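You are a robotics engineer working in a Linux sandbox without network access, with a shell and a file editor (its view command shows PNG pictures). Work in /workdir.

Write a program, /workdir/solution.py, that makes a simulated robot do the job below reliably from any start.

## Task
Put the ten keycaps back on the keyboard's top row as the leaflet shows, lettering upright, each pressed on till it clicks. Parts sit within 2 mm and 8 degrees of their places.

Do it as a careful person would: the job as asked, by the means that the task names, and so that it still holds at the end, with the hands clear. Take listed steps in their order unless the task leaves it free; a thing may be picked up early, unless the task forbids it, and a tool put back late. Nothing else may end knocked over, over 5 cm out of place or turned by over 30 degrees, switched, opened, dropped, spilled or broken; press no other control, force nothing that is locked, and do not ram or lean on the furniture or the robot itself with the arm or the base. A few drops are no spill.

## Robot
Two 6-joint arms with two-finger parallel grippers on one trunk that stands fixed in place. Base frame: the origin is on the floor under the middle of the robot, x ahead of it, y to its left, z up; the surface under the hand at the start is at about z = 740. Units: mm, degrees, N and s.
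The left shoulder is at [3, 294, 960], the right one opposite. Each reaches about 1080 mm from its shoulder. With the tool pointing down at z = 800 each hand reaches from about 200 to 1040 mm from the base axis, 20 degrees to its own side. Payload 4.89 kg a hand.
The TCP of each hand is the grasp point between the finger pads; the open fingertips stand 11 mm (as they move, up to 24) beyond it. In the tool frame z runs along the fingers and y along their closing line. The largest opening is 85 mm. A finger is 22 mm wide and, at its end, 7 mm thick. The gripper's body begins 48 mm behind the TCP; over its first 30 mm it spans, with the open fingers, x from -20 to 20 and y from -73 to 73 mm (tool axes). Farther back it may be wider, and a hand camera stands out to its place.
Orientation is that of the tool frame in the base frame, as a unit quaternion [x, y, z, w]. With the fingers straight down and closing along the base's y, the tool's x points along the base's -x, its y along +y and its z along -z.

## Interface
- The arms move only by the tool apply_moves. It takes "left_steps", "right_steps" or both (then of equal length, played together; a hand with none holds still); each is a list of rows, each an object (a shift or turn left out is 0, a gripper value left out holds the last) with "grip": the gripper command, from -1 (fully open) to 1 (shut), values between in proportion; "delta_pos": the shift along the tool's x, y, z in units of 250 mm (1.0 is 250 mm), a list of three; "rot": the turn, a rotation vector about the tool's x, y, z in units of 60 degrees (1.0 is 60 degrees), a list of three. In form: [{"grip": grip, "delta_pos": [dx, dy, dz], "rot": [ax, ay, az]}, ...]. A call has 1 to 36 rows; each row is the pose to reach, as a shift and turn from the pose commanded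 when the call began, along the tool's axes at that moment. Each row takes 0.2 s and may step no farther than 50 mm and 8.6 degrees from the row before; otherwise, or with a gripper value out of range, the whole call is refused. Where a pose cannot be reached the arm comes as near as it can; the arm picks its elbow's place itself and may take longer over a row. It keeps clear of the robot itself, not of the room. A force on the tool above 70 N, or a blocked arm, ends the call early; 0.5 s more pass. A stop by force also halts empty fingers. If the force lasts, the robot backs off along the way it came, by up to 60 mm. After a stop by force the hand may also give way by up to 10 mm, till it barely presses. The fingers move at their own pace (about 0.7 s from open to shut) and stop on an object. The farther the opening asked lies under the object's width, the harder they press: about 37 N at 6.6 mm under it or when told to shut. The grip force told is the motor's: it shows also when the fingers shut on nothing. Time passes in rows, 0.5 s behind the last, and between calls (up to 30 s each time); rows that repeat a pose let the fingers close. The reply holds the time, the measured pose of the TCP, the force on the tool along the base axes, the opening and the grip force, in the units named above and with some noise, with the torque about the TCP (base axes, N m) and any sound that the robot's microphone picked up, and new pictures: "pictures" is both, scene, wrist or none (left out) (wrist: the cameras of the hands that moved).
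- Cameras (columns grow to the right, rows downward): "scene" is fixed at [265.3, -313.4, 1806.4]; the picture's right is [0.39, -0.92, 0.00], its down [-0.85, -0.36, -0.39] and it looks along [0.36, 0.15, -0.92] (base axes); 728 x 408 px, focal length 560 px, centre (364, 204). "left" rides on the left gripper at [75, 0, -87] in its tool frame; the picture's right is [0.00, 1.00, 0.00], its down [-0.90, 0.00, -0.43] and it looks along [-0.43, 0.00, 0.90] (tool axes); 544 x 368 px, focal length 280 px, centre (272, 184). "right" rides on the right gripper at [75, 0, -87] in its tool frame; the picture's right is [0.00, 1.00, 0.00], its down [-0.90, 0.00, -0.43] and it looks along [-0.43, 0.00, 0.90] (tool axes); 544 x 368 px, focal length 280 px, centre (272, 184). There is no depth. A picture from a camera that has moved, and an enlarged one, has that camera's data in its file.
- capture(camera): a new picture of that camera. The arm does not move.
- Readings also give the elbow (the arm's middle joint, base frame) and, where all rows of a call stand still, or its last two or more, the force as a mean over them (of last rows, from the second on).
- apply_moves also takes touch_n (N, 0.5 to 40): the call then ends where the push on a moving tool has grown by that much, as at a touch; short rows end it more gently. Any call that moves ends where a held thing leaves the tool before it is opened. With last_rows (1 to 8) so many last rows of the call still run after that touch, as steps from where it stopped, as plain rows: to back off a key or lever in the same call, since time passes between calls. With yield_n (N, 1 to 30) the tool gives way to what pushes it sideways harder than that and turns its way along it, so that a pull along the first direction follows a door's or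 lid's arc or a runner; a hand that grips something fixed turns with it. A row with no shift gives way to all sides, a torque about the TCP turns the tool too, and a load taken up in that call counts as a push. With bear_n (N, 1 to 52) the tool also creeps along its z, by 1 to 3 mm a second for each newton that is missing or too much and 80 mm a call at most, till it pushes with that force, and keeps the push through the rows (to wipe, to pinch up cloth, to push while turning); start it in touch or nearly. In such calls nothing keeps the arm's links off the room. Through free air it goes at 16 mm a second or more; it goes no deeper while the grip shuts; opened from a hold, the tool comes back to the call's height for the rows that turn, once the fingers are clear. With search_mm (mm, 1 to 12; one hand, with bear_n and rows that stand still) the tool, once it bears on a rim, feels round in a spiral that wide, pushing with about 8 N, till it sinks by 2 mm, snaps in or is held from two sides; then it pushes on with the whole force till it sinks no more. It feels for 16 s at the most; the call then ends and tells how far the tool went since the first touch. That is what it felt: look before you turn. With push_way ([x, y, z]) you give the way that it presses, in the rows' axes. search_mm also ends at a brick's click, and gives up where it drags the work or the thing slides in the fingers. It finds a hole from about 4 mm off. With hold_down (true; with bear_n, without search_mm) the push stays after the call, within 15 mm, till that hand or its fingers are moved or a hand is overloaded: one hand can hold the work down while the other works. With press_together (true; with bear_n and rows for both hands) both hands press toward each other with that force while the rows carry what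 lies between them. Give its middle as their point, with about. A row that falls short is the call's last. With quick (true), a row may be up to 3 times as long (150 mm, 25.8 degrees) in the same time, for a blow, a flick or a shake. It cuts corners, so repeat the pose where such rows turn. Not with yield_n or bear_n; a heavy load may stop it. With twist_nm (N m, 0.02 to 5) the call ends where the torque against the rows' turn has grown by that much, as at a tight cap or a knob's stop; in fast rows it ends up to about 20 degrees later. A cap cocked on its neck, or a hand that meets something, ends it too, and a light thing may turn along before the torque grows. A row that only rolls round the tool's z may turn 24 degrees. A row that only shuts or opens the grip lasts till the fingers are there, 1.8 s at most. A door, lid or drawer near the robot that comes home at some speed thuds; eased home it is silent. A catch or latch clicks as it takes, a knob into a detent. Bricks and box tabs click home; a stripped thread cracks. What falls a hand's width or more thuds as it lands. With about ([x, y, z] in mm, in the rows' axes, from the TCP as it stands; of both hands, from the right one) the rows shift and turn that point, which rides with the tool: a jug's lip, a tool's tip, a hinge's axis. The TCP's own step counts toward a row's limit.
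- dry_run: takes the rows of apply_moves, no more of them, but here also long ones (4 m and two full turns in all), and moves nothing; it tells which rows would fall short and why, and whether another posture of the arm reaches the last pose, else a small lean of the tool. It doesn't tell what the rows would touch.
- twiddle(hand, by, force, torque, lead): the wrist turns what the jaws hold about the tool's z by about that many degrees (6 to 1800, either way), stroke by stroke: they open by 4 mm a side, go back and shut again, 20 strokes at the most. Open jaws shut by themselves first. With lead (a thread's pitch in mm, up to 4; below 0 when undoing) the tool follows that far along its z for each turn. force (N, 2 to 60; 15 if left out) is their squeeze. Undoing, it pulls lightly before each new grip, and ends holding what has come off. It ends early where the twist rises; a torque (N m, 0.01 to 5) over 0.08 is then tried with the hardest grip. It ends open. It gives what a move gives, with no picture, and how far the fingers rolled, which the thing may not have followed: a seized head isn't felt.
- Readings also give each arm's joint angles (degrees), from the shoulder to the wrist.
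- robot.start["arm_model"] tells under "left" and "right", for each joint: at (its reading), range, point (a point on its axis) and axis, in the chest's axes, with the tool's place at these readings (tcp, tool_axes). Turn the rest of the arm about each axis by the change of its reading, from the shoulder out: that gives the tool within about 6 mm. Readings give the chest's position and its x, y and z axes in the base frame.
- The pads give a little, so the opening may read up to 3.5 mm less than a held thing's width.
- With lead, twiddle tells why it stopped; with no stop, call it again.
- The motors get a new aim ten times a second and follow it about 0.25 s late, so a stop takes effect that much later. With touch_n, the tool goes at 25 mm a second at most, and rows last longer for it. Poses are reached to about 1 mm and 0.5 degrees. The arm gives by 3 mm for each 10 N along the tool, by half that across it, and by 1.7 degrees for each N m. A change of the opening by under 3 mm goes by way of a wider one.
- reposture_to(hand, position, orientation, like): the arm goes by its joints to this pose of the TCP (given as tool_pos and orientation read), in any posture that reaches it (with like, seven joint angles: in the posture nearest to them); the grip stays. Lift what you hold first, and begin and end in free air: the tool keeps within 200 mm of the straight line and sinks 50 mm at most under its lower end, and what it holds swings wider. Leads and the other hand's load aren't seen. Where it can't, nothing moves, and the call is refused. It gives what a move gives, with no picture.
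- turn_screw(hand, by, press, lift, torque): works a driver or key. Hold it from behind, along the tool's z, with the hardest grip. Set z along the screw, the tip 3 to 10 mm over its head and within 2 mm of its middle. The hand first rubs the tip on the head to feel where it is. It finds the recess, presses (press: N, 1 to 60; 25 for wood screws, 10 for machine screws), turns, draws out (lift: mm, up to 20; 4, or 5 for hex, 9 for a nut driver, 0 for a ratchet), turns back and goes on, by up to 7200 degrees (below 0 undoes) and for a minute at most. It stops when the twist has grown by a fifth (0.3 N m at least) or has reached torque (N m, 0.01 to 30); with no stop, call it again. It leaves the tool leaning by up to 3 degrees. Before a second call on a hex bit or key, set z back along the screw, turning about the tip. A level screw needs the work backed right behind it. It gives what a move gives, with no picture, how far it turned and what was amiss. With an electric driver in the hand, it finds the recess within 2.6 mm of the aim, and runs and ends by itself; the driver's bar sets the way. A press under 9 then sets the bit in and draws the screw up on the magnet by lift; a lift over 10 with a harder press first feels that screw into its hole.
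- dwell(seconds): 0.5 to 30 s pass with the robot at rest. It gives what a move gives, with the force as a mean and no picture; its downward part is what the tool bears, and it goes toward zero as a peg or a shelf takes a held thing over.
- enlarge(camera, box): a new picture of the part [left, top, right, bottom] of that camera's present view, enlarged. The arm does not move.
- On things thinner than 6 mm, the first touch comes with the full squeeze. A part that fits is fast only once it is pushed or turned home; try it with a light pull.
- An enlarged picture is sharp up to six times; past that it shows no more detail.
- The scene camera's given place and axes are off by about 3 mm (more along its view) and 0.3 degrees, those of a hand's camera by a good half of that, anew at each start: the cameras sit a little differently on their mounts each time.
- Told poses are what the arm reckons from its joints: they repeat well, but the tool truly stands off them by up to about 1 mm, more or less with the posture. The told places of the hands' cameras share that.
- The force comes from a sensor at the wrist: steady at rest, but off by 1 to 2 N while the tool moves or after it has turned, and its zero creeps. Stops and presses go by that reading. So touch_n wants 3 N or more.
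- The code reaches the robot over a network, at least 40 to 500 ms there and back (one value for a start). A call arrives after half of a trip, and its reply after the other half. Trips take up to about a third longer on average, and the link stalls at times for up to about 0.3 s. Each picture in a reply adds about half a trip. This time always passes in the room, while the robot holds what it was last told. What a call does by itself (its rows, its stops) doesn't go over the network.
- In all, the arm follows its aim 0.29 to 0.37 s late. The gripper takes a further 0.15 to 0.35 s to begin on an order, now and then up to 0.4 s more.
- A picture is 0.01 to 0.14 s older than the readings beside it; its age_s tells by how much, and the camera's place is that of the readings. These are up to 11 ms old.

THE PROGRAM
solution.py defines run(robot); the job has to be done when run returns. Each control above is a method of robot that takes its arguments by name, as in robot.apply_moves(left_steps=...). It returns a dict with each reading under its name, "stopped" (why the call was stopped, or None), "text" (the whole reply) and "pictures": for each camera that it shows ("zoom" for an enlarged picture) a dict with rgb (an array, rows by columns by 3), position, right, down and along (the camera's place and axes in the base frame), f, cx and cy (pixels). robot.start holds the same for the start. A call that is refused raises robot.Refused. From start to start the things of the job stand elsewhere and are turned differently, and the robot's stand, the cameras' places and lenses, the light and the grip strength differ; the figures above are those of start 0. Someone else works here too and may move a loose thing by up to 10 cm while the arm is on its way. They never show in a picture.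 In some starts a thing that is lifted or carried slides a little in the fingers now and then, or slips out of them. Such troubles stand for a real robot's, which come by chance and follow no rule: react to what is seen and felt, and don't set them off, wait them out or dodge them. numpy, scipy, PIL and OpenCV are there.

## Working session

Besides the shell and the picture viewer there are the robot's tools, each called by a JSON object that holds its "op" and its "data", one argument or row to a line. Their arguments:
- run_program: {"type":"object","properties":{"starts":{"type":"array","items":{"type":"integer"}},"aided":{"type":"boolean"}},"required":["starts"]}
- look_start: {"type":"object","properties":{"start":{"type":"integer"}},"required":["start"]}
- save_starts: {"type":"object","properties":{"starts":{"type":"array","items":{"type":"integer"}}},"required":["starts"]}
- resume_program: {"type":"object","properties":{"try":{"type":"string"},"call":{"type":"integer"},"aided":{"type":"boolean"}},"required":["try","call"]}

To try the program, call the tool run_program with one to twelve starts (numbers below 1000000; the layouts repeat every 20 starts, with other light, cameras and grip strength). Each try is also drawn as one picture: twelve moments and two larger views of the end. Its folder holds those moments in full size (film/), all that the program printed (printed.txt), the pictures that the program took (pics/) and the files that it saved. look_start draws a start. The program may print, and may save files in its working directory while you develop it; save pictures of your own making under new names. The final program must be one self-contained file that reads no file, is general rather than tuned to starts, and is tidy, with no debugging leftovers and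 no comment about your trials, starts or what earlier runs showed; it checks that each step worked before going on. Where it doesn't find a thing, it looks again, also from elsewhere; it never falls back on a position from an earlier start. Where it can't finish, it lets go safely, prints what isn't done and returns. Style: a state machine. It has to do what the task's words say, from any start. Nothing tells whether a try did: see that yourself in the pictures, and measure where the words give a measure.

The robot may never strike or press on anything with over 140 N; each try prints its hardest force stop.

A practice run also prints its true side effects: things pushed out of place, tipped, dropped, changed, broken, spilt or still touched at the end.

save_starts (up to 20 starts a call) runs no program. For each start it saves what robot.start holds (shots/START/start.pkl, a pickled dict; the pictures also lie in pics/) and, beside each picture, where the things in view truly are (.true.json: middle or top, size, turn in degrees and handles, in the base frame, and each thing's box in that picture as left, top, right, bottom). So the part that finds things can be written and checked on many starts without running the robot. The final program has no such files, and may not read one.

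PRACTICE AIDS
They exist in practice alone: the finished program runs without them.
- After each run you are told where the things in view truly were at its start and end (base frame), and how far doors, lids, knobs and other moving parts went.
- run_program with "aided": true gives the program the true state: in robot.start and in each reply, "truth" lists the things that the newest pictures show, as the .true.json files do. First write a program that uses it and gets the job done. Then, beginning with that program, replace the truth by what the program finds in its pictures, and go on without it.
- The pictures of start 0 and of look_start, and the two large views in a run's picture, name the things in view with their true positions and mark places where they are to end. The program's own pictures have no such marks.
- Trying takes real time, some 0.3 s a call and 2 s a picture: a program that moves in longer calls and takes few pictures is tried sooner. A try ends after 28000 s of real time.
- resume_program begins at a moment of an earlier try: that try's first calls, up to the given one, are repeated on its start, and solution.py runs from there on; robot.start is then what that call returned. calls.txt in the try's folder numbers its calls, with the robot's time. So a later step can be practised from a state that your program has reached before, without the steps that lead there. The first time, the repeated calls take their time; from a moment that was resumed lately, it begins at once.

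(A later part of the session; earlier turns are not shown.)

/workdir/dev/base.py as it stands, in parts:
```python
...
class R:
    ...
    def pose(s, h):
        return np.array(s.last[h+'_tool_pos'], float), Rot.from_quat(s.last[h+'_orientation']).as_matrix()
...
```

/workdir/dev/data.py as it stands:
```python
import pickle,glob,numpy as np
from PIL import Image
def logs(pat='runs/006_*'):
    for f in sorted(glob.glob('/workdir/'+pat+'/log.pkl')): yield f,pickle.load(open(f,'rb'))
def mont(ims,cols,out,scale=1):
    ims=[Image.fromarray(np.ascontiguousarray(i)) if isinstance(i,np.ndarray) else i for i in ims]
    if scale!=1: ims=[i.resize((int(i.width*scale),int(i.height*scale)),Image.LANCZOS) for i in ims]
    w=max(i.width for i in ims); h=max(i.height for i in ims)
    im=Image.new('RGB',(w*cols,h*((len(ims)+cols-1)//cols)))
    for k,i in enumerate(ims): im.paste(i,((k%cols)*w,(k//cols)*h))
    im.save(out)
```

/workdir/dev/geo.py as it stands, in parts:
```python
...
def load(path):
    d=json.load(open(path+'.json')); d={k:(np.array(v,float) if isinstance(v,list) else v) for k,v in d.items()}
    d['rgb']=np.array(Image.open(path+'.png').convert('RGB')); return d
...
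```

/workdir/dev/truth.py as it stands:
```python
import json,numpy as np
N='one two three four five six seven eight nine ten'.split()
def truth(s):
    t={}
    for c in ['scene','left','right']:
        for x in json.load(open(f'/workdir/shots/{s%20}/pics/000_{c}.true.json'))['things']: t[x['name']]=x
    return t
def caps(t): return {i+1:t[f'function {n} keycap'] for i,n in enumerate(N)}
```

```bash
cd /workdir && cat > dev/vision.py <<'E'
from dataclasses import dataclass

import cv2
import numpy as np
from scipy.ndimage import map_coordinates
from scipy.optimize import least_squares
from scipy.spatial.transform import Rotation
import pickle
GLYPHS = pickle.load(open('/workdir/dev/G.pkl','rb'))
TABLE = 740.0
CAP_HEIGHT = 10.0
UP = np.array([0.0, 0.0, 1.0])

def turn(vector):
    return Rotation.from_rotvec(vector, degrees=True).as_matrix()

def disc(diameter):
    size = 2 * int(diameter / 2) + 1
    return cv2.getStructuringElement(cv2.MORPH_ELLIPSE, (size, size))

@dataclass
class Pose:
    position: np.ndarray
    rotation: np.ndarray

    def __matmul__(self, other):
        return Pose(self.to_outer(other.position), self.rotation @ other.rotation)

    def inverse(self):
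        return Pose(-self.position @ self.rotation, self.rotation.T)

    def to_outer(self, points):
        return self.position + np.asarray(points) @ self.rotation.T

    def to_inner(self, points):
        return (np.asarray(points) - self.position) @ self.rotation

    @property
    def yaw(self):
        return np.degrees(np.arctan2(-self.rotation[0, 1], self.rotation[1, 1]))

def small_pose(values):
    return Pose(np.asarray(values[:3]), turn(values[3:]))

def grid(half_x, half_y, step):
    x = np.arange(-round(half_x / step), round(half_x / step) + 1) * step
    y = np.arange(-round(half_y / step), round(half_y / step) + 1) * step
    x, y = np.meshgrid(x, -y)
    return np.dstack([x, y, np.zeros_like(x)])

class View:
    def __init__(self, picture, correction=np.zeros(6)):
        self.rgb = picture['rgb']
        self.focal = picture['f']
        self.centre = np.array([picture['cx'], picture['cy']])
        self.told = Pose(np.array(picture['position']), np.column_stack([picture[k] for k in ('right', 'down', 'along')]))
        self.pose = self.told @ small_pose(correction)

    def project(self, points):
        local = self.pose.to_inner(points)
        return self.centre + self.focal * local[..., :2] / np.maximum(local[..., 2:], 1.0)

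    def on_plane(self, pixels, z):
        flat = (np.asarray(pixels) - self.centre) / self.focal
        rays = np.insert(flat, 2, 1.0, axis=-1) @ self.pose.rotation.T
        return self.pose.position + rays * (z - self.pose.position[2]) / rays[..., 2:]

    def scale(self, point):
        return self.focal / self.pose.to_inner(point)[2]

    def sample(self, image, points, outside=None):
        pixels = (self.project(points) - 0.5).astype(np.float32)
        border = cv2.BORDER_REPLICATE if outside is None else cv2.BORDER_CONSTANT
        return cv2.remap(image, pixels, None, cv2.INTER_LINEAR, borderMode=border, borderValue=outside or 0)

    def logs(self):
        return np.log(self.rgb.astype(np.float32) + 8).transpose(2, 0, 1)

def label_image(number, half_x, half_y, step, blur):
    rings = [np.array([point.split(',') for point in ring.split()], float) + (101 * place, 0)
             for place, sign in enumerate('F%d' % number) for ring in GLYPHS[sign].split('/')]
    corners = np.vstack(rings)
    middle = (corners.min(0) + corners.max(0)) / 2
    scale = np.array([1, -1]) * (1.0 if number < 10 else 0.823)
    canvas = np.zeros((1601, 1601), np.uint8)
    cv2.fillPoly(canvas, [np.round((ring - middle) * scale * 4 + 800).astype(np.int32) for ring in rings], 255)
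    image = cv2.resize(canvas.astype(np.float32) / 255, (400, 400), interpolation=cv2.INTER_AREA)
    image = cv2.GaussianBlur(image, (0, 0), blur / 0.05)
    pixels = grid(half_x, half_y, step)[..., :2] * (1, -1) / 0.05 + 199.5
    return cv2.remap(image, pixels.astype(np.float32), None, cv2.INTER_LINEAR)

COARSE = {n: label_image(n, 6.6, 4.5, 0.3, 0.35) for n in range(1, 13)}
FINE = {n: label_image(n, 6.6, 4.2, 0.2, 0.25) for n in range(1, 13)}

@dataclass
class Cap:
    number: int
    pose: Pose
    match: float

def normalised(values):
    values = values - values.mean()
    return values / (np.linalg.norm(values) + 1e-9)

def fit_label(view, number, guess, tilt):
    grey = view.rgb.max(2).astype(np.float32)
    grey = cv2.GaussianBlur(grey, (0, 0), max(0.5, 0.2 * view.scale(guess.position)))
    points = grid(6.6, 4.2, 0.2).reshape(-1, 3)
    wanted = normalised(-FINE[number].ravel())
    prior = 0.014 / np.array([20, 20, 20, tilt, tilt, 40])

    def errors(values):
        pixels = view.project((guess @ small_pose(values)).to_outer(points)) - 0.5
        seen = map_coordinates(grey, pixels.T[::-1], order=1, mode='nearest', output=float)
        return np.r_[normalised(seen) - wanted, values * prior]

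    def slopes(values):
        return np.column_stack([errors(values + d) - errors(values - d) for d in 0.05 * np.eye(6)]) / 0.1

    fit = least_squares(errors, np.zeros(6), slopes, method='lm', max_nfev=25, ftol=1e-4)
    return Cap(number, guess @ small_pose(fit.x), 1 - np.sum(fit.fun[:-6] ** 2) / 2)

def read_label(view, plane, reach=12, numbers=range(1, 13), tilt=0.5):
    grey = view.rgb.max(2).astype(np.float32)
    grey = cv2.GaussianBlur(grey, (0, 0), max(0.5, 0.3 * view.scale(plane.position)))
    ink = 1 - grey / (cv2.morphologyEx(grey, cv2.MORPH_CLOSE, disc(3 * view.scale(plane.position))) + 4)
    points = grid(reach + 6.6, reach + 4.5, 0.3)
    places = grid(reach, reach, 0.3)
    best = {}
    for angle in range(0, 360, 10):
        frame = Pose(plane.position, plane.rotation @ turn(angle * UP))
        patch = view.sample(ink, frame.to_outer(points))
        for number in numbers:
            _, score, _, (column, row) = cv2.minMaxLoc(cv2.matchTemplate(patch, COARSE[number], cv2.TM_CCOEFF_NORMED))
            if score > best.get(number, (0.5,))[0]:
                best[number] = score, Pose(frame.to_outer(places[row, column]), frame.rotation)
    ranked = sorted(best, key=lambda number: -best[number][0])[:4]
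    fits = [fit_label(view, number, best[number][1], tilt) for number in ranked]
    return sorted(fits, key=lambda cap: -cap.match), [best[n][0] for n in ranked]

def cap_candidates(view, z, lowest_row=215):
    step = 1.5
    middle = view.on_plane([view.centre[0], lowest_row / 2], z)
    height = view.pose.position[2] - z
    points = middle + grid(1.25 * height, 1.25 * height, step)
    red, green, blue = view.logs()
    strength = 0
    for feature in (blue, green - red):
        flat = cv2.GaussianBlur(view.sample(feature, points), (0, 0), 1)
        solid = cv2.morphologyEx(cv2.morphologyEx(flat, cv2.MORPH_CLOSE, disc(5 / step)), cv2.MORPH_OPEN, disc(10 / step))
        strength = np.maximum(strength, solid - cv2.morphologyEx(solid, cv2.MORPH_OPEN, disc(30 / step)))
    strength = cv2.GaussianBlur(strength, (0, 0), 4 / step)
    u, v = np.moveaxis(view.project(points), 2, 0)
    peaks = (strength == cv2.dilate(strength, disc(20 / step))) & (strength > 0.1)
    peaks &= (u > 8) & (u < 2 * view.centre[0] - 8) & (v > 8) & (v < lowest_row)
    order = np.argsort(-strength[peaks])
    return points[peaks][order], strength[peaks][order]
E
cat > dev/t1.py <<'E'
import sys,time; sys.path.insert(0,'/workdir/dev')
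from vision import *
from data import logs,mont
from truth import N
np.set_printoptions(suppress=True,linewidth=200,precision=2)
wrap=lambda a:(a+180)%360-180
for f,l in logs():
    print(f)
    for e in l:
        if e['kind'] in('far','near','f11'):
            v=View(e['pic']); t=e['extra']
            if isinstance(t,list): t=t[0] if t else None
            if not t: 
                c=v.on_plane([272,184],770); 
            else: c=np.array(t['centre'],float); c[2]=750
            t0=time.time(); fits,sc=read_label(v,Pose(c+[3,-2,0],np.eye(3)))
            n=N.index(t['name'].split()[1])+1 if t else 11
            if not fits: print(e['kind'],n,'none'); continue
            b=fits[0]
            print(e['kind'],e['hand'][0],n,'OK ' if b.number==n else 'BAD',[(x.number,round(float(x.match),3)) for x in fits[:2]],round(sc[0],2),(b.pose.position-np.array(t['centre'])-[0,0,5]) if t else b.pose.position,round(wrap(b.pose.yaw-(t['yaw'] if t else -90)),1),'%.2fs'%(time.time()-t0))
E
python3 dev/t1.py
```

```text
/workdir/runs/006_start1/log.pkl
far l 2 OK  [(2, 0.995), (3, 0.89)] 0.93 [ 1.45 -1.09 -1.26] 0.4 0.36s
far l 7 OK  [(7, 0.998), (2, 0.866)] 0.97 [ 0.29 -0.28 -0.32] -0.0 0.29s
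far l 9 OK  [(9, 0.997), (8, 0.916)] 0.98 [1.06 0.21 0.02] 0.4 0.23s
far l 10 OK  [(10, 0.995), (12, 0.849)] 0.99 [ 0.54 -1.36 -0.64] 0.4 0.31s
far l 4 OK  [(4, 0.995), (8, 0.776)] 0.94 [ 0.82 -0.88 -1.32] 0.1 0.27s
far l 9 OK  [(9, 0.997), (8, 0.913)] 0.98 [ 0.24 -0.8   0.21] 0.4 0.24s
far l 10 OK  [(10, 0.997), (12, 0.852)] 0.99 [-0.54 -1.4  -0.46] 0.3 0.33s
far l 4 OK  [(4, 0.996), (8, 0.78)] 0.93 [ 1.31 -0.7  -1.14] 0.1 0.33s
far l 5 OK  [(5, 0.993), (6, 0.939)] 0.94 [ 1.96 -1.32 -1.  ] 0.3 0.35s
far l 8 OK  [(8, 0.997), (6, 0.94)] 0.93 [ 1.06 -2.2  -1.6 ] -0.0 0.32s
far l 9 OK  [(9, 0.998), (8, 0.916)] 0.98 [ 0.36 -0.49 -0.12] 0.3 0.21s
far l 1 OK  [(1, 0.995), (3, 0.834)] 0.96 [ 0.51 -0.53 -0.81] 0.6 0.35s
far l 7 OK  [(7, 0.998), (2, 0.863)] 0.97 [-0.24 -0.56 -0.69] -0.0 0.30s
far r 4 OK  [(4, 0.993), (8, 0.787)] 0.96 [ 0.41  3.97 -0.47] -0.0 0.37s
far r 8 OK  [(8, 0.998), (6, 0.946)] 0.93 [-0.78  1.59  0.73] -0.0 0.34s
far r 5 OK  [(5, 0.998), (6, 0.945)] 0.94 [-0.3   1.73  1.99] 0.2 0.34s
near l 1 OK  [(1, 0.986), (3, 0.843)] 0.95 [ 0.9  -0.59 -1.02] 0.6 0.24s
near l 2 OK  [(2, 0.984), (3, 0.881)] 0.95 [ 0.88 -0.74 -1.16] 0.5 0.26s
near l 3 OK  [(3, 0.998), (8, 0.929)] 0.97 [ 0.22 -0.68 -0.86] 0.3 0.24s
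near l 4 OK  [(4, 0.953), (8, 0.765)] 0.94 [ 1.49 -0.98 -1.61] 0.1 0.25s
near l 6 OK  [(6, 0.959), (5, 0.91)] 0.92 [ 0.45 -0.54 -0.7 ] 0.8 0.22s
near l 7 OK  [(7, 0.952), (2, 0.834)] 0.97 [ 0.8  -0.61 -1.2 ] -0.0 0.21s
near l 9 OK  [(9, 0.962), (8, 0.891)] 0.98 [ 1.42 -0.32 -1.4 ] -0.1 0.23s
near l 10 OK  [(10, 0.998), (12, 0.853)] 1.0 [ 0.6  -0.93 -0.37] 0.5 0.24s
near r 5 OK  [(5, 0.981), (6, 0.929)] 0.95 [ 1.42  1.46 -0.05] -0.4 0.22s
near r 8 OK  [(8, 0.952), (6, 0.902)] 0.93 [0.67 1.   0.14] -0.2 0.24s
f11 r 11 BAD [(12, 0.998), (11, 0.871)] 0.98 [633.24 -96.96 771.61] 0.1 0.37s
/workdir/runs/006_start14/log.pkl
far l 10 OK  [(10, 0.997), (12, 0.856)] 0.91 [ 0.7   5.53 -1.11] -0.2 0.37s
far l 6 OK  [(6, 0.997), (5, 0.942)] 0.98 [ 1.86  4.51 -1.56] -0.4 0.23s
far l 7 OK  [(7, 0.998), (2, 0.858)] 0.95 [ 1.88  4.67 -1.81] 0.1 0.28s
far l 5 OK  [(5, 0.999), (6, 0.943)] 0.94 [ 1.69  3.99 -1.85] 0.3 0.32s
far l 7 OK  [(7, 0.995), (2, 0.857)] 0.94 [ 2.29  4.87 -1.12] 0.1 0.26s
far l 10 OK  [(10, 0.996), (12, 0.854)] 0.91 [ 2.09  3.95 -1.55] -0.2 0.23s
far l 4 OK  [(4, 0.997), (8, 0.78)] 0.97 [ 1.37  4.65 -1.47] 0.4 0.33s
far l 8 OK  [(8, 0.997), (6, 0.943)] 0.97 [ 2.73  3.51 -2.97] 0.2 0.30s
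far r 8 OK  [(8, 0.996), (6, 0.942)] 0.97 [ 1.75 -0.39 -0.38] 0.2 0.27s
far r 2 OK  [(2, 0.989), (3, 0.891)] 0.97 [ 3.67  3.51 -4.37] -0.4 0.22s
far r 4 OK  [(4, 0.988), (8, 0.774)] 0.95 [ 0.6   1.3  -2.35] 0.2 0.40s
far r 5 OK  [(5, 0.993), (6, 0.944)] 0.93 [ 1.53 -0.23 -1.3 ] 0.2 0.30s
far r 9 OK  [(9, 0.996), (8, 0.916)] 0.99 [ 0.75 -0.27 -0.62] 0.3 0.28s
near l 1 OK  [(1, 0.998), (3, 0.842)] 0.98 [ 2.16  3.72 -1.01] 0.1 0.34s
near l 6 OK  [(6, 0.99), (5, 0.937)] 0.99 [ 2.    3.68 -1.28] -0.5 0.35s
near l 7 OK  [(7, 0.966), (2, 0.845)] 0.94 [ 2.19  3.85 -1.64] 0.3 0.22s
near l 10 OK  [(10, 0.995), (12, 0.846)] 0.91 [ 2.42  3.19 -1.72] -0.2 0.25s
near r 2 OK  [(2, 0.929), (3, 0.832)] 0.99 [ 3.01  0.7  -2.01] -0.4 0.16s
near r 3 OK  [(3, 0.972), (8, 0.914)] 0.97 [ 2.1   0.34 -0.88] -0.5 0.20s
near r 4 OK  [(4, 0.994), (8, 0.784)] 0.98 [ 1.25  0.42 -0.4 ] 0.4 0.24s
near r 5 OK  [(5, 0.964), (6, 0.91)] 0.93 [ 2.44 -0.32 -1.5 ] -0.3 0.20s
near r 8 OK  [(8, 0.972), (6, 0.919)] 0.97 [ 2.47 -0.13 -0.59] 0.1 0.19s
near r 9 OK  [(9, 0.94), (8, 0.872)] 0.98 [ 1.66  0.15 -1.03] 0.1 0.20s
f11 r 11 BAD [(12, 0.997), (11, 0.997)] 0.99 [ 684.85 -198.36  770.71] 0.0 0.31s
/workdir/runs/006_start16/log.pkl
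far l 3 OK  [(3, 0.993), (8, 0.924)] 0.95 [-0.01  0.3   0.41] -0.4 0.32s
far l 1 OK  [(1, 0.996), (3, 0.843)] 0.98 [-0.78  2.24  0.59] 0.0 0.38s
far l 7 OK  [(7, 0.993), (2, 0.853)] 0.93 [-0.4   0.96 -0.01] -0.2 0.36s
far l 8 OK  [(8, 0.994), (6, 0.941)] 0.97 [-0.67  1.66  1.85] -0.1 0.25s
far l 7 OK  [(7, 0.997), (2, 0.862)] 0.93 [-0.34  2.36 -0.47] -0.1 0.35s
far l 8 OK  [(8, 0.992), (6, 0.94)] 0.99 [-0.24  1.06  0.54] -0.3 0.28s
far l 2 OK  [(2, 0.997), (3, 0.889)] 0.97 [-1.22  1.6   0.08] -0.1 0.28s
far l 5 OK  [(5, 0.997), (6, 0.943)] 0.99 [-1.16  1.17  0.74] -0.4 0.35s
far l 5 OK  [(5, 0.994), (6, 0.944)] 0.97 [-0.83  1.27  1.08] -0.3 0.31s
far l 6 OK  [(6, 0.998), (8, 0.945)] 0.98 [-0.43  1.71  1.18] -0.1 0.35s
far r 3 OK  [(3, 0.996), (8, 0.927)] 0.95 [ 1.89 -3.57 -0.16] -0.3 0.30s
far r 4 OK  [(4, 0.997), (8, 0.78)] 0.98 [ 2.75 -1.88 -3.16] -0.1 0.29s
far r 9 OK  [(9, 0.997), (8, 0.913)] 0.97 [ 2.94 -2.25 -1.38] -0.2 0.28s
near l 1 OK  [(1, 0.998), (3, 0.845)] 0.97 [-0.67  1.98  1.11] 0.0 0.30s
near l 2 OK  [(2, 0.964), (3, 0.857)] 0.98 [-0.4   1.42  0.65] -0.1 0.30s
near 3 none
near l 6 OK  [(6, 0.98), (5, 0.932)] 0.98 [-0.22  1.39  1.31] 0.0 0.20s
near l 7 OK  [(7, 0.966), (2, 0.851)] 0.92 [-0.21  1.1   1.11] -0.2 0.25s
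near l 8 OK  [(8, 0.869), (6, 0.822)] 0.98 [0.47 0.95 0.57] -0.5 0.19s
near l 10 OK  [(10, 0.955), (12, 0.813)] 0.95 [-1.2   1.25  1.28] 0.3 0.28s
near r 4 OK  [(4, 0.969), (8, 0.78)] 0.97 [ 2.56 -2.2  -2.33] -0.1 0.29s
near r 5 OK  [(5, 0.99), (6, 0.936)] 0.97 [ 2.32 -2.01 -1.96] -0.2 0.20s
near r 9 OK  [(9, 0.981), (8, 0.898)] 0.96 [ 2.48 -2.58 -2.17] -0.2 0.24s
f11 r 11 OK  [(11, 0.998), (12, 0.997)] 0.98 [ 735.37 -181.71  769.08] 0.0 0.28s
/workdir/runs/006_start4/log.pkl
far l 1 OK  [(1, 0.995), (3, 0.844)] 0.99 [ 0.28 -1.03 -1.48] -0.3 0.40s
far l 7 OK  [(7, 0.993), (2, 0.861)] 0.97 [ 1.06 -1.88 -2.65] 0.4 0.26s
far l 10 OK  [(10, 0.995), (12, 0.848)] 0.99 [ 0.8  -1.56 -2.64] -0.0 0.37s
far l 2 OK  [(2, 0.997), (3, 0.894)] 0.96 [ 1.04 -1.66 -3.78] -0.5 0.28s
far l 5 OK  [(5, 0.995), (6, 0.942)] 0.94 [ 1.49 -1.49 -3.23] -0.6 0.25s
far l 6 OK  [(6, 0.998), (5, 0.944)] 0.98 [ 1.18 -0.76 -4.08] -0.4 0.29s
far l 3 OK  [(3, 0.997), (8, 0.928)] 0.93 [ 0.77 -1.22 -3.9 ] 0.4 0.27s
far l 4 OK  [(4, 0.997), (8, 0.78)] 0.94 [ 1.39 -1.5  -3.72] 0.4 0.26s
far l 9 OK  [(9, 0.997), (8, 0.917)] 0.97 [ 1.54 -1.93 -3.64] 0.2 0.36s
far l 1 OK  [(1, 0.994), (3, 0.833)] 0.98 [ 1.37 -1.85 -2.4 ] -0.1 0.39s
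far l 3 OK  [(3, 0.992), (8, 0.921)] 0.94 [ 0.91 -1.31 -2.9 ] 0.4 0.37s
far l 4 OK  [(4, 0.995), (8, 0.778)] 0.94 [ 2.27 -1.85 -4.53] 0.3 0.34s
far r 3 OK  [(3, 0.997), (8, 0.928)] 0.95 [ 0.17 -0.09 -0.02] 0.4 0.20s
far r 4 OK  [(4, 0.995), (8, 0.786)] 0.95 [ 0.63 -0.37  0.11] 0.6 0.32s
far r 8 OK  [(8, 0.998), (6, 0.943)] 0.96 [ 0.43 -0.81  0.49] -0.5 0.31s
far r 3 OK  [(3, 0.996), (8, 0.927)] 0.93 [-0.12 -0.16  0.29] 0.3 0.21s
far r 9 OK  [(9, 0.998), (8, 0.914)] 0.98 [ 0.49 -0.85  1.48] 0.4 0.24s
far r 2 OK  [(2, 0.997), (3, 0.886)] 0.97 [-0.22  0.26 -0.18] -0.5 0.24s
near l 1 OK  [(1, 0.96), (3, 0.821)] 0.98 [ 1.71 -1.48 -2.98] -0.1 0.30s
near l 5 OK  [(5, 0.902), (6, 0.847)] 0.93 [ 2.18 -1.42 -4.45] -0.6 0.26s
near l 6 OK  [(6, 0.987), (5, 0.934)] 0.97 [ 0.89 -1.46 -3.04] -0.5 0.22s
near l 7 OK  [(7, 0.942), (2, 0.856)] 0.96 [ 2.22 -1.55 -3.52] 0.4 0.26s
near l 10 OK  [(10, 0.994), (12, 0.85)] 0.97 [ 1.17 -1.54 -3.19] -0.1 0.26s
near r 2 OK  [(2, 0.95), (3, 0.854)] 0.98 [ 1.19 -0.79 -0.69] -0.8 0.24s
near r 3 OK  [(3, 0.994), (8, 0.929)] 0.94 [ 0.33 -0.44  1.07] 0.5 0.20s
near r 4 OK  [(4, 0.998), (8, 0.781)] 0.95 [ 0.66 -0.84  1.12] 0.4 0.24s
near r 8 OK  [(8, 0.93), (6, 0.878)] 0.97 [ 1.18 -1.05  0.62] -0.3 0.25s
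near r 9 OK  [(9, 0.982), (8, 0.902)] 0.95 [ 0.81 -0.46  1.55] 0.3 0.29s
f11 r 11 BAD [(12, 0.997), (11, 0.997)] 0.99 [ 683.36 -148.66  772.38] 0.1 0.28s
/workdir/runs/006_start8/log.pkl
far l 9 OK  [(9, 0.997), (8, 0.914)] 0.93 [ 0.73 -0.39  0.08] -0.4 0.27s
far l 10 OK  [(10, 0.994), (12, 0.847)] 0.97 [0.7  0.42 0.52] -0.5 0.30s
far l 1 OK  [(1, 0.997), (3, 0.827)] 0.97 [ 0.44 -0.88 -0.1 ] -0.4 0.31s
far l 6 OK  [(6, 0.998), (5, 0.943)] 0.98 [ 0.98 -0.28  0.2 ] -0.2 0.31s
far l 1 OK  [(1, 0.997), (3, 0.848)] 0.97 [ 1.14 -0.41 -0.77] -0.3 0.37s
far l 3 OK  [(3, 0.997), (8, 0.929)] 0.94 [ 1.27  0.06 -0.17] 0.1 0.29s
far l 7 OK  [(7, 0.998), (2, 0.863)] 0.99 [ 1.06  0.43 -0.37] -0.4 0.23s
far l 8 OK  [(8, 0.998), (6, 0.946)] 0.93 [ 1.1  -0.75 -0.52] -0.0 0.28s
far l 4 OK  [(4, 0.995), (6, 0.778)] 0.95 [ 0.26 -0.78 -0.76] -0.1 0.28s
far l 5 OK  [(5, 0.997), (6, 0.942)] 0.96 [ 0.76 -0.39 -0.54] -0.1 0.31s
far l 9 OK  [(9, 0.997), (8, 0.915)] 0.94 [ 1.11 -0.21  0.81] -0.4 0.25s
far r 5 OK  [(5, 0.999), (6, 0.945)] 0.96 [0.29 1.02 3.37] -0.1 0.27s
far r 2 OK  [(2, 0.997), (3, 0.894)] 0.93 [1.36 1.28 1.97] -0.0 0.28s
far r 5 OK  [(5, 0.999), (6, 0.943)] 0.95 [0.45 1.02 3.5 ] -0.0 0.25s
far r 8 OK  [(8, 0.998), (6, 0.944)] 0.94 [0.13 0.61 3.96] 0.1 0.31s
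near l 1 OK  [(1, 0.993), (3, 0.83)] 0.98 [ 0.92 -0.33  0.22] -0.2 0.29s
near l 6 OK  [(6, 0.999), (8, 0.947)] 0.99 [1.39 0.15 0.16] -0.3 0.17s
near l 7 OK  [(7, 0.997), (2, 0.86)] 0.98 [ 1.05  0.7  -0.27] -0.3 0.23s
near l 9 OK  [(9, 0.975), (8, 0.892)] 0.95 [ 1.59 -0.02  0.27] -0.5 0.17s
near l 10 OK  [(10, 0.945), (12, 0.803)] 0.96 [ 1.75  0.47 -0.59] -0.2 0.32s
near r 2 OK  [(2, 0.956), (3, 0.863)] 0.93 [1.15 0.3  1.84] 0.0 0.22s
near r 3 OK  [(3, 0.925), (8, 0.889)] 0.93 [1.03 0.97 1.87] 0.1 0.17s
near 4 none
near r 5 OK  [(5, 0.993), (6, 0.941)] 0.94 [0.25 0.62 2.95] -0.1 0.25s
near r 8 OK  [(8, 0.949), (6, 0.897)] 0.95 [0.73 0.22 2.08] -0.2 0.21s
f11 r 11 BAD [(12, 0.997), (11, 0.87)] 0.97 [783.12 -97.5  773.97] 0.2 0.33s
```

```bash
cd /workdir && cat > dev/t2.py <<'E'
import sys,time; sys.path.insert(0,'/workdir/dev')
from vision import *
from data import logs,mont
from truth import N,truth,caps
np.set_printoptions(suppress=True,linewidth=200,precision=2)
ims=[]
for f,l in logs():
    s=int(f.split('start')[1].split('/')[0]); T=truth(s); kb=T['metal keyboard']['centre']
    P=np.array([T[f'function {n} keycap']['centre'][:2] for n in N]+[[kb[0]+52,kb[1]-114],[kb[0]+52,kb[1]-133]])
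    print(f)
    for e in l:
        if e['kind']=='survey':
            v=View(e['pic']); t0=time.time(); c,st=cap_candidates(v,750)
            d=np.linalg.norm(c[:,None,:2]-P,axis=2)
            uv=v.project(np.c_[P,np.full(12,750)]); vis=[i+1 for i in range(12) if 8<uv[i,0]<536 and 8<uv[i,1]<215]
            print(' vis',vis,'|',' '.join(('F%d:'%(d[k].argmin()+1) if d[k].min()<20 else '')+'%.2f'%st[k] for k in range(len(c)))[:170],'n',len(c),'%.2fs'%(time.time()-t0))
        if e['kind']=='near' and s in(16,8) : ims.append(e['pic']['rgb'])
mont(ims,5,'v/a.png',.5)
E
python3 dev/t2.py
```

```text
/workdir/runs/006_start1/log.pkl
 vis [1, 2, 6, 7] | F6:1.23 F7:0.69 F2:0.66 F1:0.62 0.23 0.15 0.15 0.14 0.14 0.12 0.12 0.12 0.12 0.12 0.12 0.11 0.11 0.11 0.11 0.10 0.10 0.10 0.10 n 23 0.09s
 vis [4, 6, 9] | F6:1.33 F4:0.71 0.59 F9:0.56 0.54 0.54 0.54 0.54 0.54 0.53 0.53 0.53 0.52 0.52 0.51 0.51 0.51 0.51 0.51 0.50 0.50 0.50 0.50 0.50 0.50 0.50 0.48 0.48 0.47 0.47 0.43 0.38 0 n 57 0.08s
 vis [9, 10] | 0.63 0.57 F9:0.55 F10:0.52 0.51 0.50 0.49 0.47 0.42 0.41 0.41 0.40 0.40 0.37 0.36 0.35 0.32 0.31 0.31 0.31 0.31 0.30 0.24 0.23 0.22 0.21 0.19 0.19 0.15 0.13 0.13 0.11 0.1 n 37 0.08s
 vis [4, 5, 9, 10, 11, 12] | 1.04 0.93 0.86 F5:0.71 F4:0.71 0.59 0.58 0.57 0.57 0.55 0.52 F10:0.52 0.50 F9:0.50 0.50 0.50 0.49 0.48 0.47 0.47 0.45 0.43 0.43 0.43 0.41 0.39 0.39 0.38 F11:0.38 0.37 0.3 n 49 0.08s
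 vis [4, 5, 8, 9, 11, 12] | 0.82 0.76 F4:0.72 0.71 0.71 0.69 0.69 0.68 0.68 0.68 0.68 0.67 0.67 0.65 F5:0.64 0.63 0.63 0.62 0.62 0.61 0.61 0.60 0.60 0.60 0.60 0.59 0.58 0.58 0.57 0.57 0.57 0.57 0.56 n 85 0.09s
 vis [1, 2, 3, 7] | F1:0.63 F7:0.62 F2:0.62 F3:0.57 0.49 0.38 0.17 0.14 0.14 0.12 0.12 0.11 0.11 0.11 0.11 0.11 0.11 0.10 0.10 n 19 0.09s
 vis [] | 0.23 0.21 0.18 0.18 0.12 0.12 n 6 0.08s
 vis [4, 5, 8, 11, 12] | F12:0.91 F4:0.74 0.70 F5:0.70 0.60 0.54 0.46 0.42 F8:0.41 F11:0.41 0.39 0.35 0.28 0.15 0.15 0.15 0.15 0.14 0.14 0.14 0.12 0.12 0.11 0.10 0.10 0.10 0.10 n 27 0.08s
 vis [5, 12] | F12:0.90 F5:0.58 0.55 0.52 0.40 0.29 0.27 0.25 0.22 0.13 0.13 0.12 0.12 0.11 n 14 0.08s
/workdir/runs/006_start14/log.pkl
 vis [1, 10] | F1:0.54 F10:0.49 0.17 0.16 0.15 0.14 0.14 0.14 0.13 0.13 0.13 0.13 0.13 0.12 0.12 0.11 0.11 0.10 0.10 n 19 0.08s
 vis [6, 7] | F7:1.23 F6:1.23 0.58 0.55 0.54 0.53 0.52 0.50 0.50 0.50 0.49 0.48 0.48 0.48 0.47 0.38 0.35 0.33 0.32 0.31 0.30 0.29 0.17 0.16 0.15 0.14 0.14 0.13 0.13 0.13 0.12 0.11 0.11 n 37 0.07s
 vis [] | 0.64 0.64 0.64 0.58 0.58 0.58 0.56 0.56 0.55 0.54 0.38 0.36 0.33 0.31 0.27 0.24 0.22 0.22 0.22 0.18 0.16 0.15 0.11 0.11 0.10 n 25 0.07s
 vis [2, 5, 9, 11, 12] | 0.88 0.83 0.79 0.77 0.74 0.73 0.69 0.67 0.66 0.66 F5:0.65 F2:0.65 0.63 0.63 0.61 0.61 0.60 0.59 0.58 0.58 0.57 0.56 F9:0.56 0.56 0.56 0.55 0.54 0.54 0.54 0.53 0.53 0.53 0 n 82 0.07s
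 vis [2, 4, 7, 10, 11, 12] | F7:1.28 0.90 0.80 0.76 0.76 0.71 0.66 0.66 0.64 0.63 0.63 0.62 0.62 0.62 0.61 0.61 F4:0.61 0.61 0.60 F2:0.60 0.60 0.60 0.59 0.59 0.58 0.58 0.58 0.58 0.58 0.57 0.57 0.57 0 n 81 0.07s
 vis [1, 4, 8, 10] | F8:0.66 F4:0.56 F1:0.49 F10:0.47 0.13 0.12 0.12 0.12 0.12 0.11 0.11 0.11 0.11 0.10 n 14 0.07s
 vis [4, 8, 10] | F4:0.63 F8:0.55 F10:0.46 0.16 0.12 0.11 0.11 0.10 0.10 0.10 n 10 0.06s
 vis [2, 3, 4, 11, 12] | F3:0.77 F2:0.72 0.68 0.62 0.60 0.59 0.58 0.58 0.57 0.55 0.55 0.54 0.54 0.53 0.53 0.53 0.52 0.52 0.52 0.52 0.51 0.51 0.51 0.50 0.50 F12:0.50 0.50 0.48 0.46 0.45 0.45 0.44  n 55 0.07s
 vis [2, 5, 9, 11, 12] | F12:0.86 0.82 0.69 0.67 0.67 0.66 F5:0.65 F2:0.64 0.63 0.60 0.58 0.58 0.51 0.50 F9:0.50 0.50 0.46 F11:0.40 0.32 0.29 0.28 0.28 0.26 0.26 0.25 0.24 0.19 0.17 0.15 0.15 0.1 n 40 0.07s
/workdir/runs/006_start16/log.pkl
 vis [3, 6] | F3:0.66 F6:0.57 0.38 0.21 0.19 0.15 0.15 0.14 0.13 0.13 0.12 0.11 0.11 0.10 0.10 0.10 0.10 n 17 0.08s
 vis [7] | F7:1.24 0.51 0.49 0.49 0.49 0.48 0.47 0.47 0.46 0.46 0.46 0.46 0.45 0.45 0.44 0.43 0.43 0.43 0.42 0.37 0.37 0.36 0.33 0.30 0.29 0.29 0.24 0.24 0.23 0.16 0.16 0.15 0.13 0. n 46 0.08s
 vis [1, 7, 8] | F7:1.10 F8:0.75 F1:0.73 0.55 0.55 0.50 0.42 0.42 0.41 0.40 0.40 0.35 0.35 0.34 0.33 0.27 0.24 0.16 0.15 0.14 0.13 0.12 0.12 0.11 0.11 n 25 0.08s
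 vis [7, 8, 11, 12] | F7:1.07 0.74 0.72 0.69 F8:0.68 0.66 0.63 0.63 0.63 0.60 0.60 0.59 0.59 0.58 0.58 0.58 0.58 0.58 0.57 0.57 0.57 0.56 0.56 0.55 0.55 0.54 0.53 0.53 0.53 0.53 0.52 0.52 0.52 n 84 0.09s
 vis [2, 3, 4, 5, 7, 11, 12] | F7:1.12 0.83 0.81 0.69 0.64 0.63 F2:0.63 0.63 0.63 0.62 0.61 0.61 0.60 0.60 F5:0.60 0.59 0.59 0.59 F3:0.58 0.58 0.58 0.58 0.57 0.57 0.56 0.56 0.56 0.55 0.55 0.54 0.54 0.5 n 74 0.08s
 vis [3, 5, 6] | F6:0.63 F3:0.59 F5:0.58 0.31 0.18 0.16 0.14 0.14 0.12 0.12 0.11 0.11 0.11 0.10 0.10 n 15 0.08s
 vis [3, 5] | F5:0.63 F3:0.53 0.17 0.15 0.12 0.11 0.11 0.11 0.11 0.11 0.11 0.11 0.11 0.10 0.10 n 15 0.08s
 vis [4, 5, 9, 11, 12] | 0.82 0.72 0.71 0.66 0.65 0.64 0.64 0.64 0.63 0.63 0.63 0.63 0.63 0.62 0.62 0.62 0.62 0.62 0.62 0.62 0.62 0.61 0.61 0.61 0.61 0.60 0.60 F11:0.58 0.58 0.58 0.57 0.57 0.57 0 n 58 0.08s
 vis [4, 9, 11, 12] | 0.83 0.82 0.82 0.76 0.75 0.73 0.73 0.73 0.73 0.73 0.72 0.71 0.67 0.67 0.65 0.65 0.64 0.64 F12:0.63 0.63 0.61 0.58 0.57 F9:0.51 F4:0.46 0.45 F11:0.44 F12:0.41 0.34 0.27 0. n 57 0.08s
/workdir/runs/006_start4/log.pkl
 vis [1, 7] | F1:0.59 F7:0.59 0.16 0.16 0.14 0.14 0.13 0.12 0.11 0.11 0.11 0.11 0.10 0.10 0.10 0.10 0.10 0.10 0.10 0.10 n 20 0.08s
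 vis [6] | F6:1.16 0.56 0.55 0.55 0.52 0.52 0.51 0.51 0.51 0.50 0.50 0.50 0.50 0.50 0.50 0.49 0.49 0.49 0.48 0.48 0.47 0.47 0.47 0.46 0.43 0.34 0.33 0.31 0.31 0.30 0.30 0.27 0.27 0. n 52 0.07s
 vis [5, 6, 10] | F6:1.10 F5:0.76 F10:0.54 0.53 0.51 0.49 0.48 0.43 0.43 0.43 0.42 0.41 0.40 0.39 0.38 0.38 0.37 0.34 0.33 0.30 0.28 0.25 0.24 0.23 0.20 0.20 0.19 0.19 0.17 0.17 0.17 0.12  n 39 0.08s
 vis [2, 5, 6, 10, 11, 12] | F6:1.04 0.86 0.79 F2:0.72 0.72 0.71 0.70 0.69 F5:0.67 0.66 0.63 0.62 0.62 0.61 0.60 0.57 0.56 0.55 F10:0.53 0.51 0.51 0.47 0.44 0.44 0.44 0.42 0.42 0.41 0.41 0.40 0.39 0. n 80 0.07s
 vis [2, 3, 4, 6, 9, 11, 12] | F6:1.03 0.77 F2:0.72 0.72 0.68 F3:0.65 0.63 0.61 F4:0.61 F11:0.59 0.58 0.58 0.58 0.58 0.57 0.57 0.56 0.56 0.55 0.55 0.55 0.55 0.55 0.54 0.54 0.54 0.54 0.54 0.53 0.53 0.52 n 79 0.08s
 vis [1, 3, 4, 7, 8] | F4:0.72 F7:0.64 F3:0.64 F8:0.53 F1:0.51 0.12 0.12 0.11 0.10 n 9 0.08s
 vis [3, 4, 8] | F3:0.60 F4:0.57 F8:0.42 0.17 0.12 0.12 0.11 0.11 n 8 0.08s
 vis [2, 3, 9, 11, 12] | 0.80 0.78 0.74 F12:0.73 0.69 0.69 0.68 F2:0.68 0.68 0.68 0.67 0.67 0.65 0.61 0.60 0.60 0.59 0.58 0.56 0.52 F11:0.50 0.49 F11:0.48 F3:0.46 0.46 F9:0.32 0.16 0.15 0.15 0.14 n 39 0.09s
 vis [2, 9, 11, 12] | F12:1.07 0.81 0.69 F11:0.67 F11:0.65 0.65 F2:0.61 0.47 0.42 0.38 0.36 0.35 0.34 0.32 F9:0.29 0.29 0.17 0.17 0.17 0.17 0.17 0.17 0.16 0.16 0.16 0.15 0.14 0.13 0.13 0.13 0. n 39 0.09s
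/workdir/runs/006_start8/log.pkl
 vis [] | 0.46 0.45 0.45 0.38 0.36 0.34 0.32 0.31 0.30 0.25 0.25 0.24 0.24 0.24 0.23 0.23 0.21 0.19 0.18 0.18 0.15 0.13 0.12 0.12 0.12 0.12 0.12 0.11 0.11 0.11 0.11 0.11 0.11 0.11  n 38 0.08s
 vis [9, 10] | F10:0.69 0.68 0.68 0.68 0.65 0.65 0.61 0.58 0.57 0.55 0.54 0.53 F9:0.52 0.52 0.52 0.52 0.52 0.51 0.51 0.51 0.51 0.50 0.50 0.50 0.50 0.50 0.49 0.42 0.40 0.24 0.21 0.19 0.1 n 57 0.08s
 vis [1, 6, 7] | 0.71 0.67 0.65 0.65 0.65 0.64 0.64 F1:0.63 0.63 F7:0.63 0.63 0.62 0.60 0.60 0.59 0.58 0.58 0.57 0.56 0.56 0.55 0.55 0.55 0.55 0.55 0.55 0.54 0.54 0.54 0.54 F6:0.52 0.45 0 n 64 0.07s
 vis [1, 2, 3, 4, 7, 8, 11, 12] | 1.03 0.98 0.96 0.96 0.95 0.94 0.92 0.92 0.92 0.92 0.91 0.90 0.89 0.89 0.89 0.89 0.88 0.88 0.88 0.87 0.83 0.81 0.81 0.80 0.80 0.79 0.76 0.75 0.75 0.73 0.73 0.72 0.71 0.71  n 77 0.07s
 vis [4, 9, 10] | 0.91 0.89 0.89 0.88 0.88 0.86 0.86 0.86 0.86 0.82 0.81 0.79 0.76 0.71 0.69 0.69 0.68 0.68 0.67 0.67 0.66 F10:0.65 0.64 F5:0.63 0.60 0.59 0.59 0.58 0.57 0.57 0.52 F9:0.48  n 50 0.08s
 vis [] | 0.51 0.46 0.42 0.35 0.33 0.30 0.29 0.29 0.28 0.27 0.26 0.21 0.17 0.17 0.17 0.13 0.12 0.12 0.12 0.11 0.10 n 21 0.07s
 vis [] | 0.46 0.45 0.42 0.41 0.32 0.32 0.31 0.30 0.28 0.27 0.26 0.18 0.16 0.15 0.12 0.11 n 16 0.07s
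 vis [4, 5] | 0.90 0.81 0.77 0.68 0.66 0.65 0.65 0.64 F5:0.63 0.59 F4:0.37 0.35 0.30 F4:0.26 0.21 0.21 0.12 0.11 0.11 0.11 0.11 0.11 0.10 n 23 0.07s
 vis [2, 3, 4, 5, 8, 11, 12] | F12:1.00 0.73 0.73 F2:0.70 F8:0.69 F5:0.66 F3:0.62 0.57 0.54 0.54 F11:0.50 0.41 0.38 F4:0.34 0.32 0.28 0.28 0.27 0.19 0.17 0.17 0.16 0.16 0.15 0.15 0.13 0.13 0.13 0.13 0. n 39 0.07s
```

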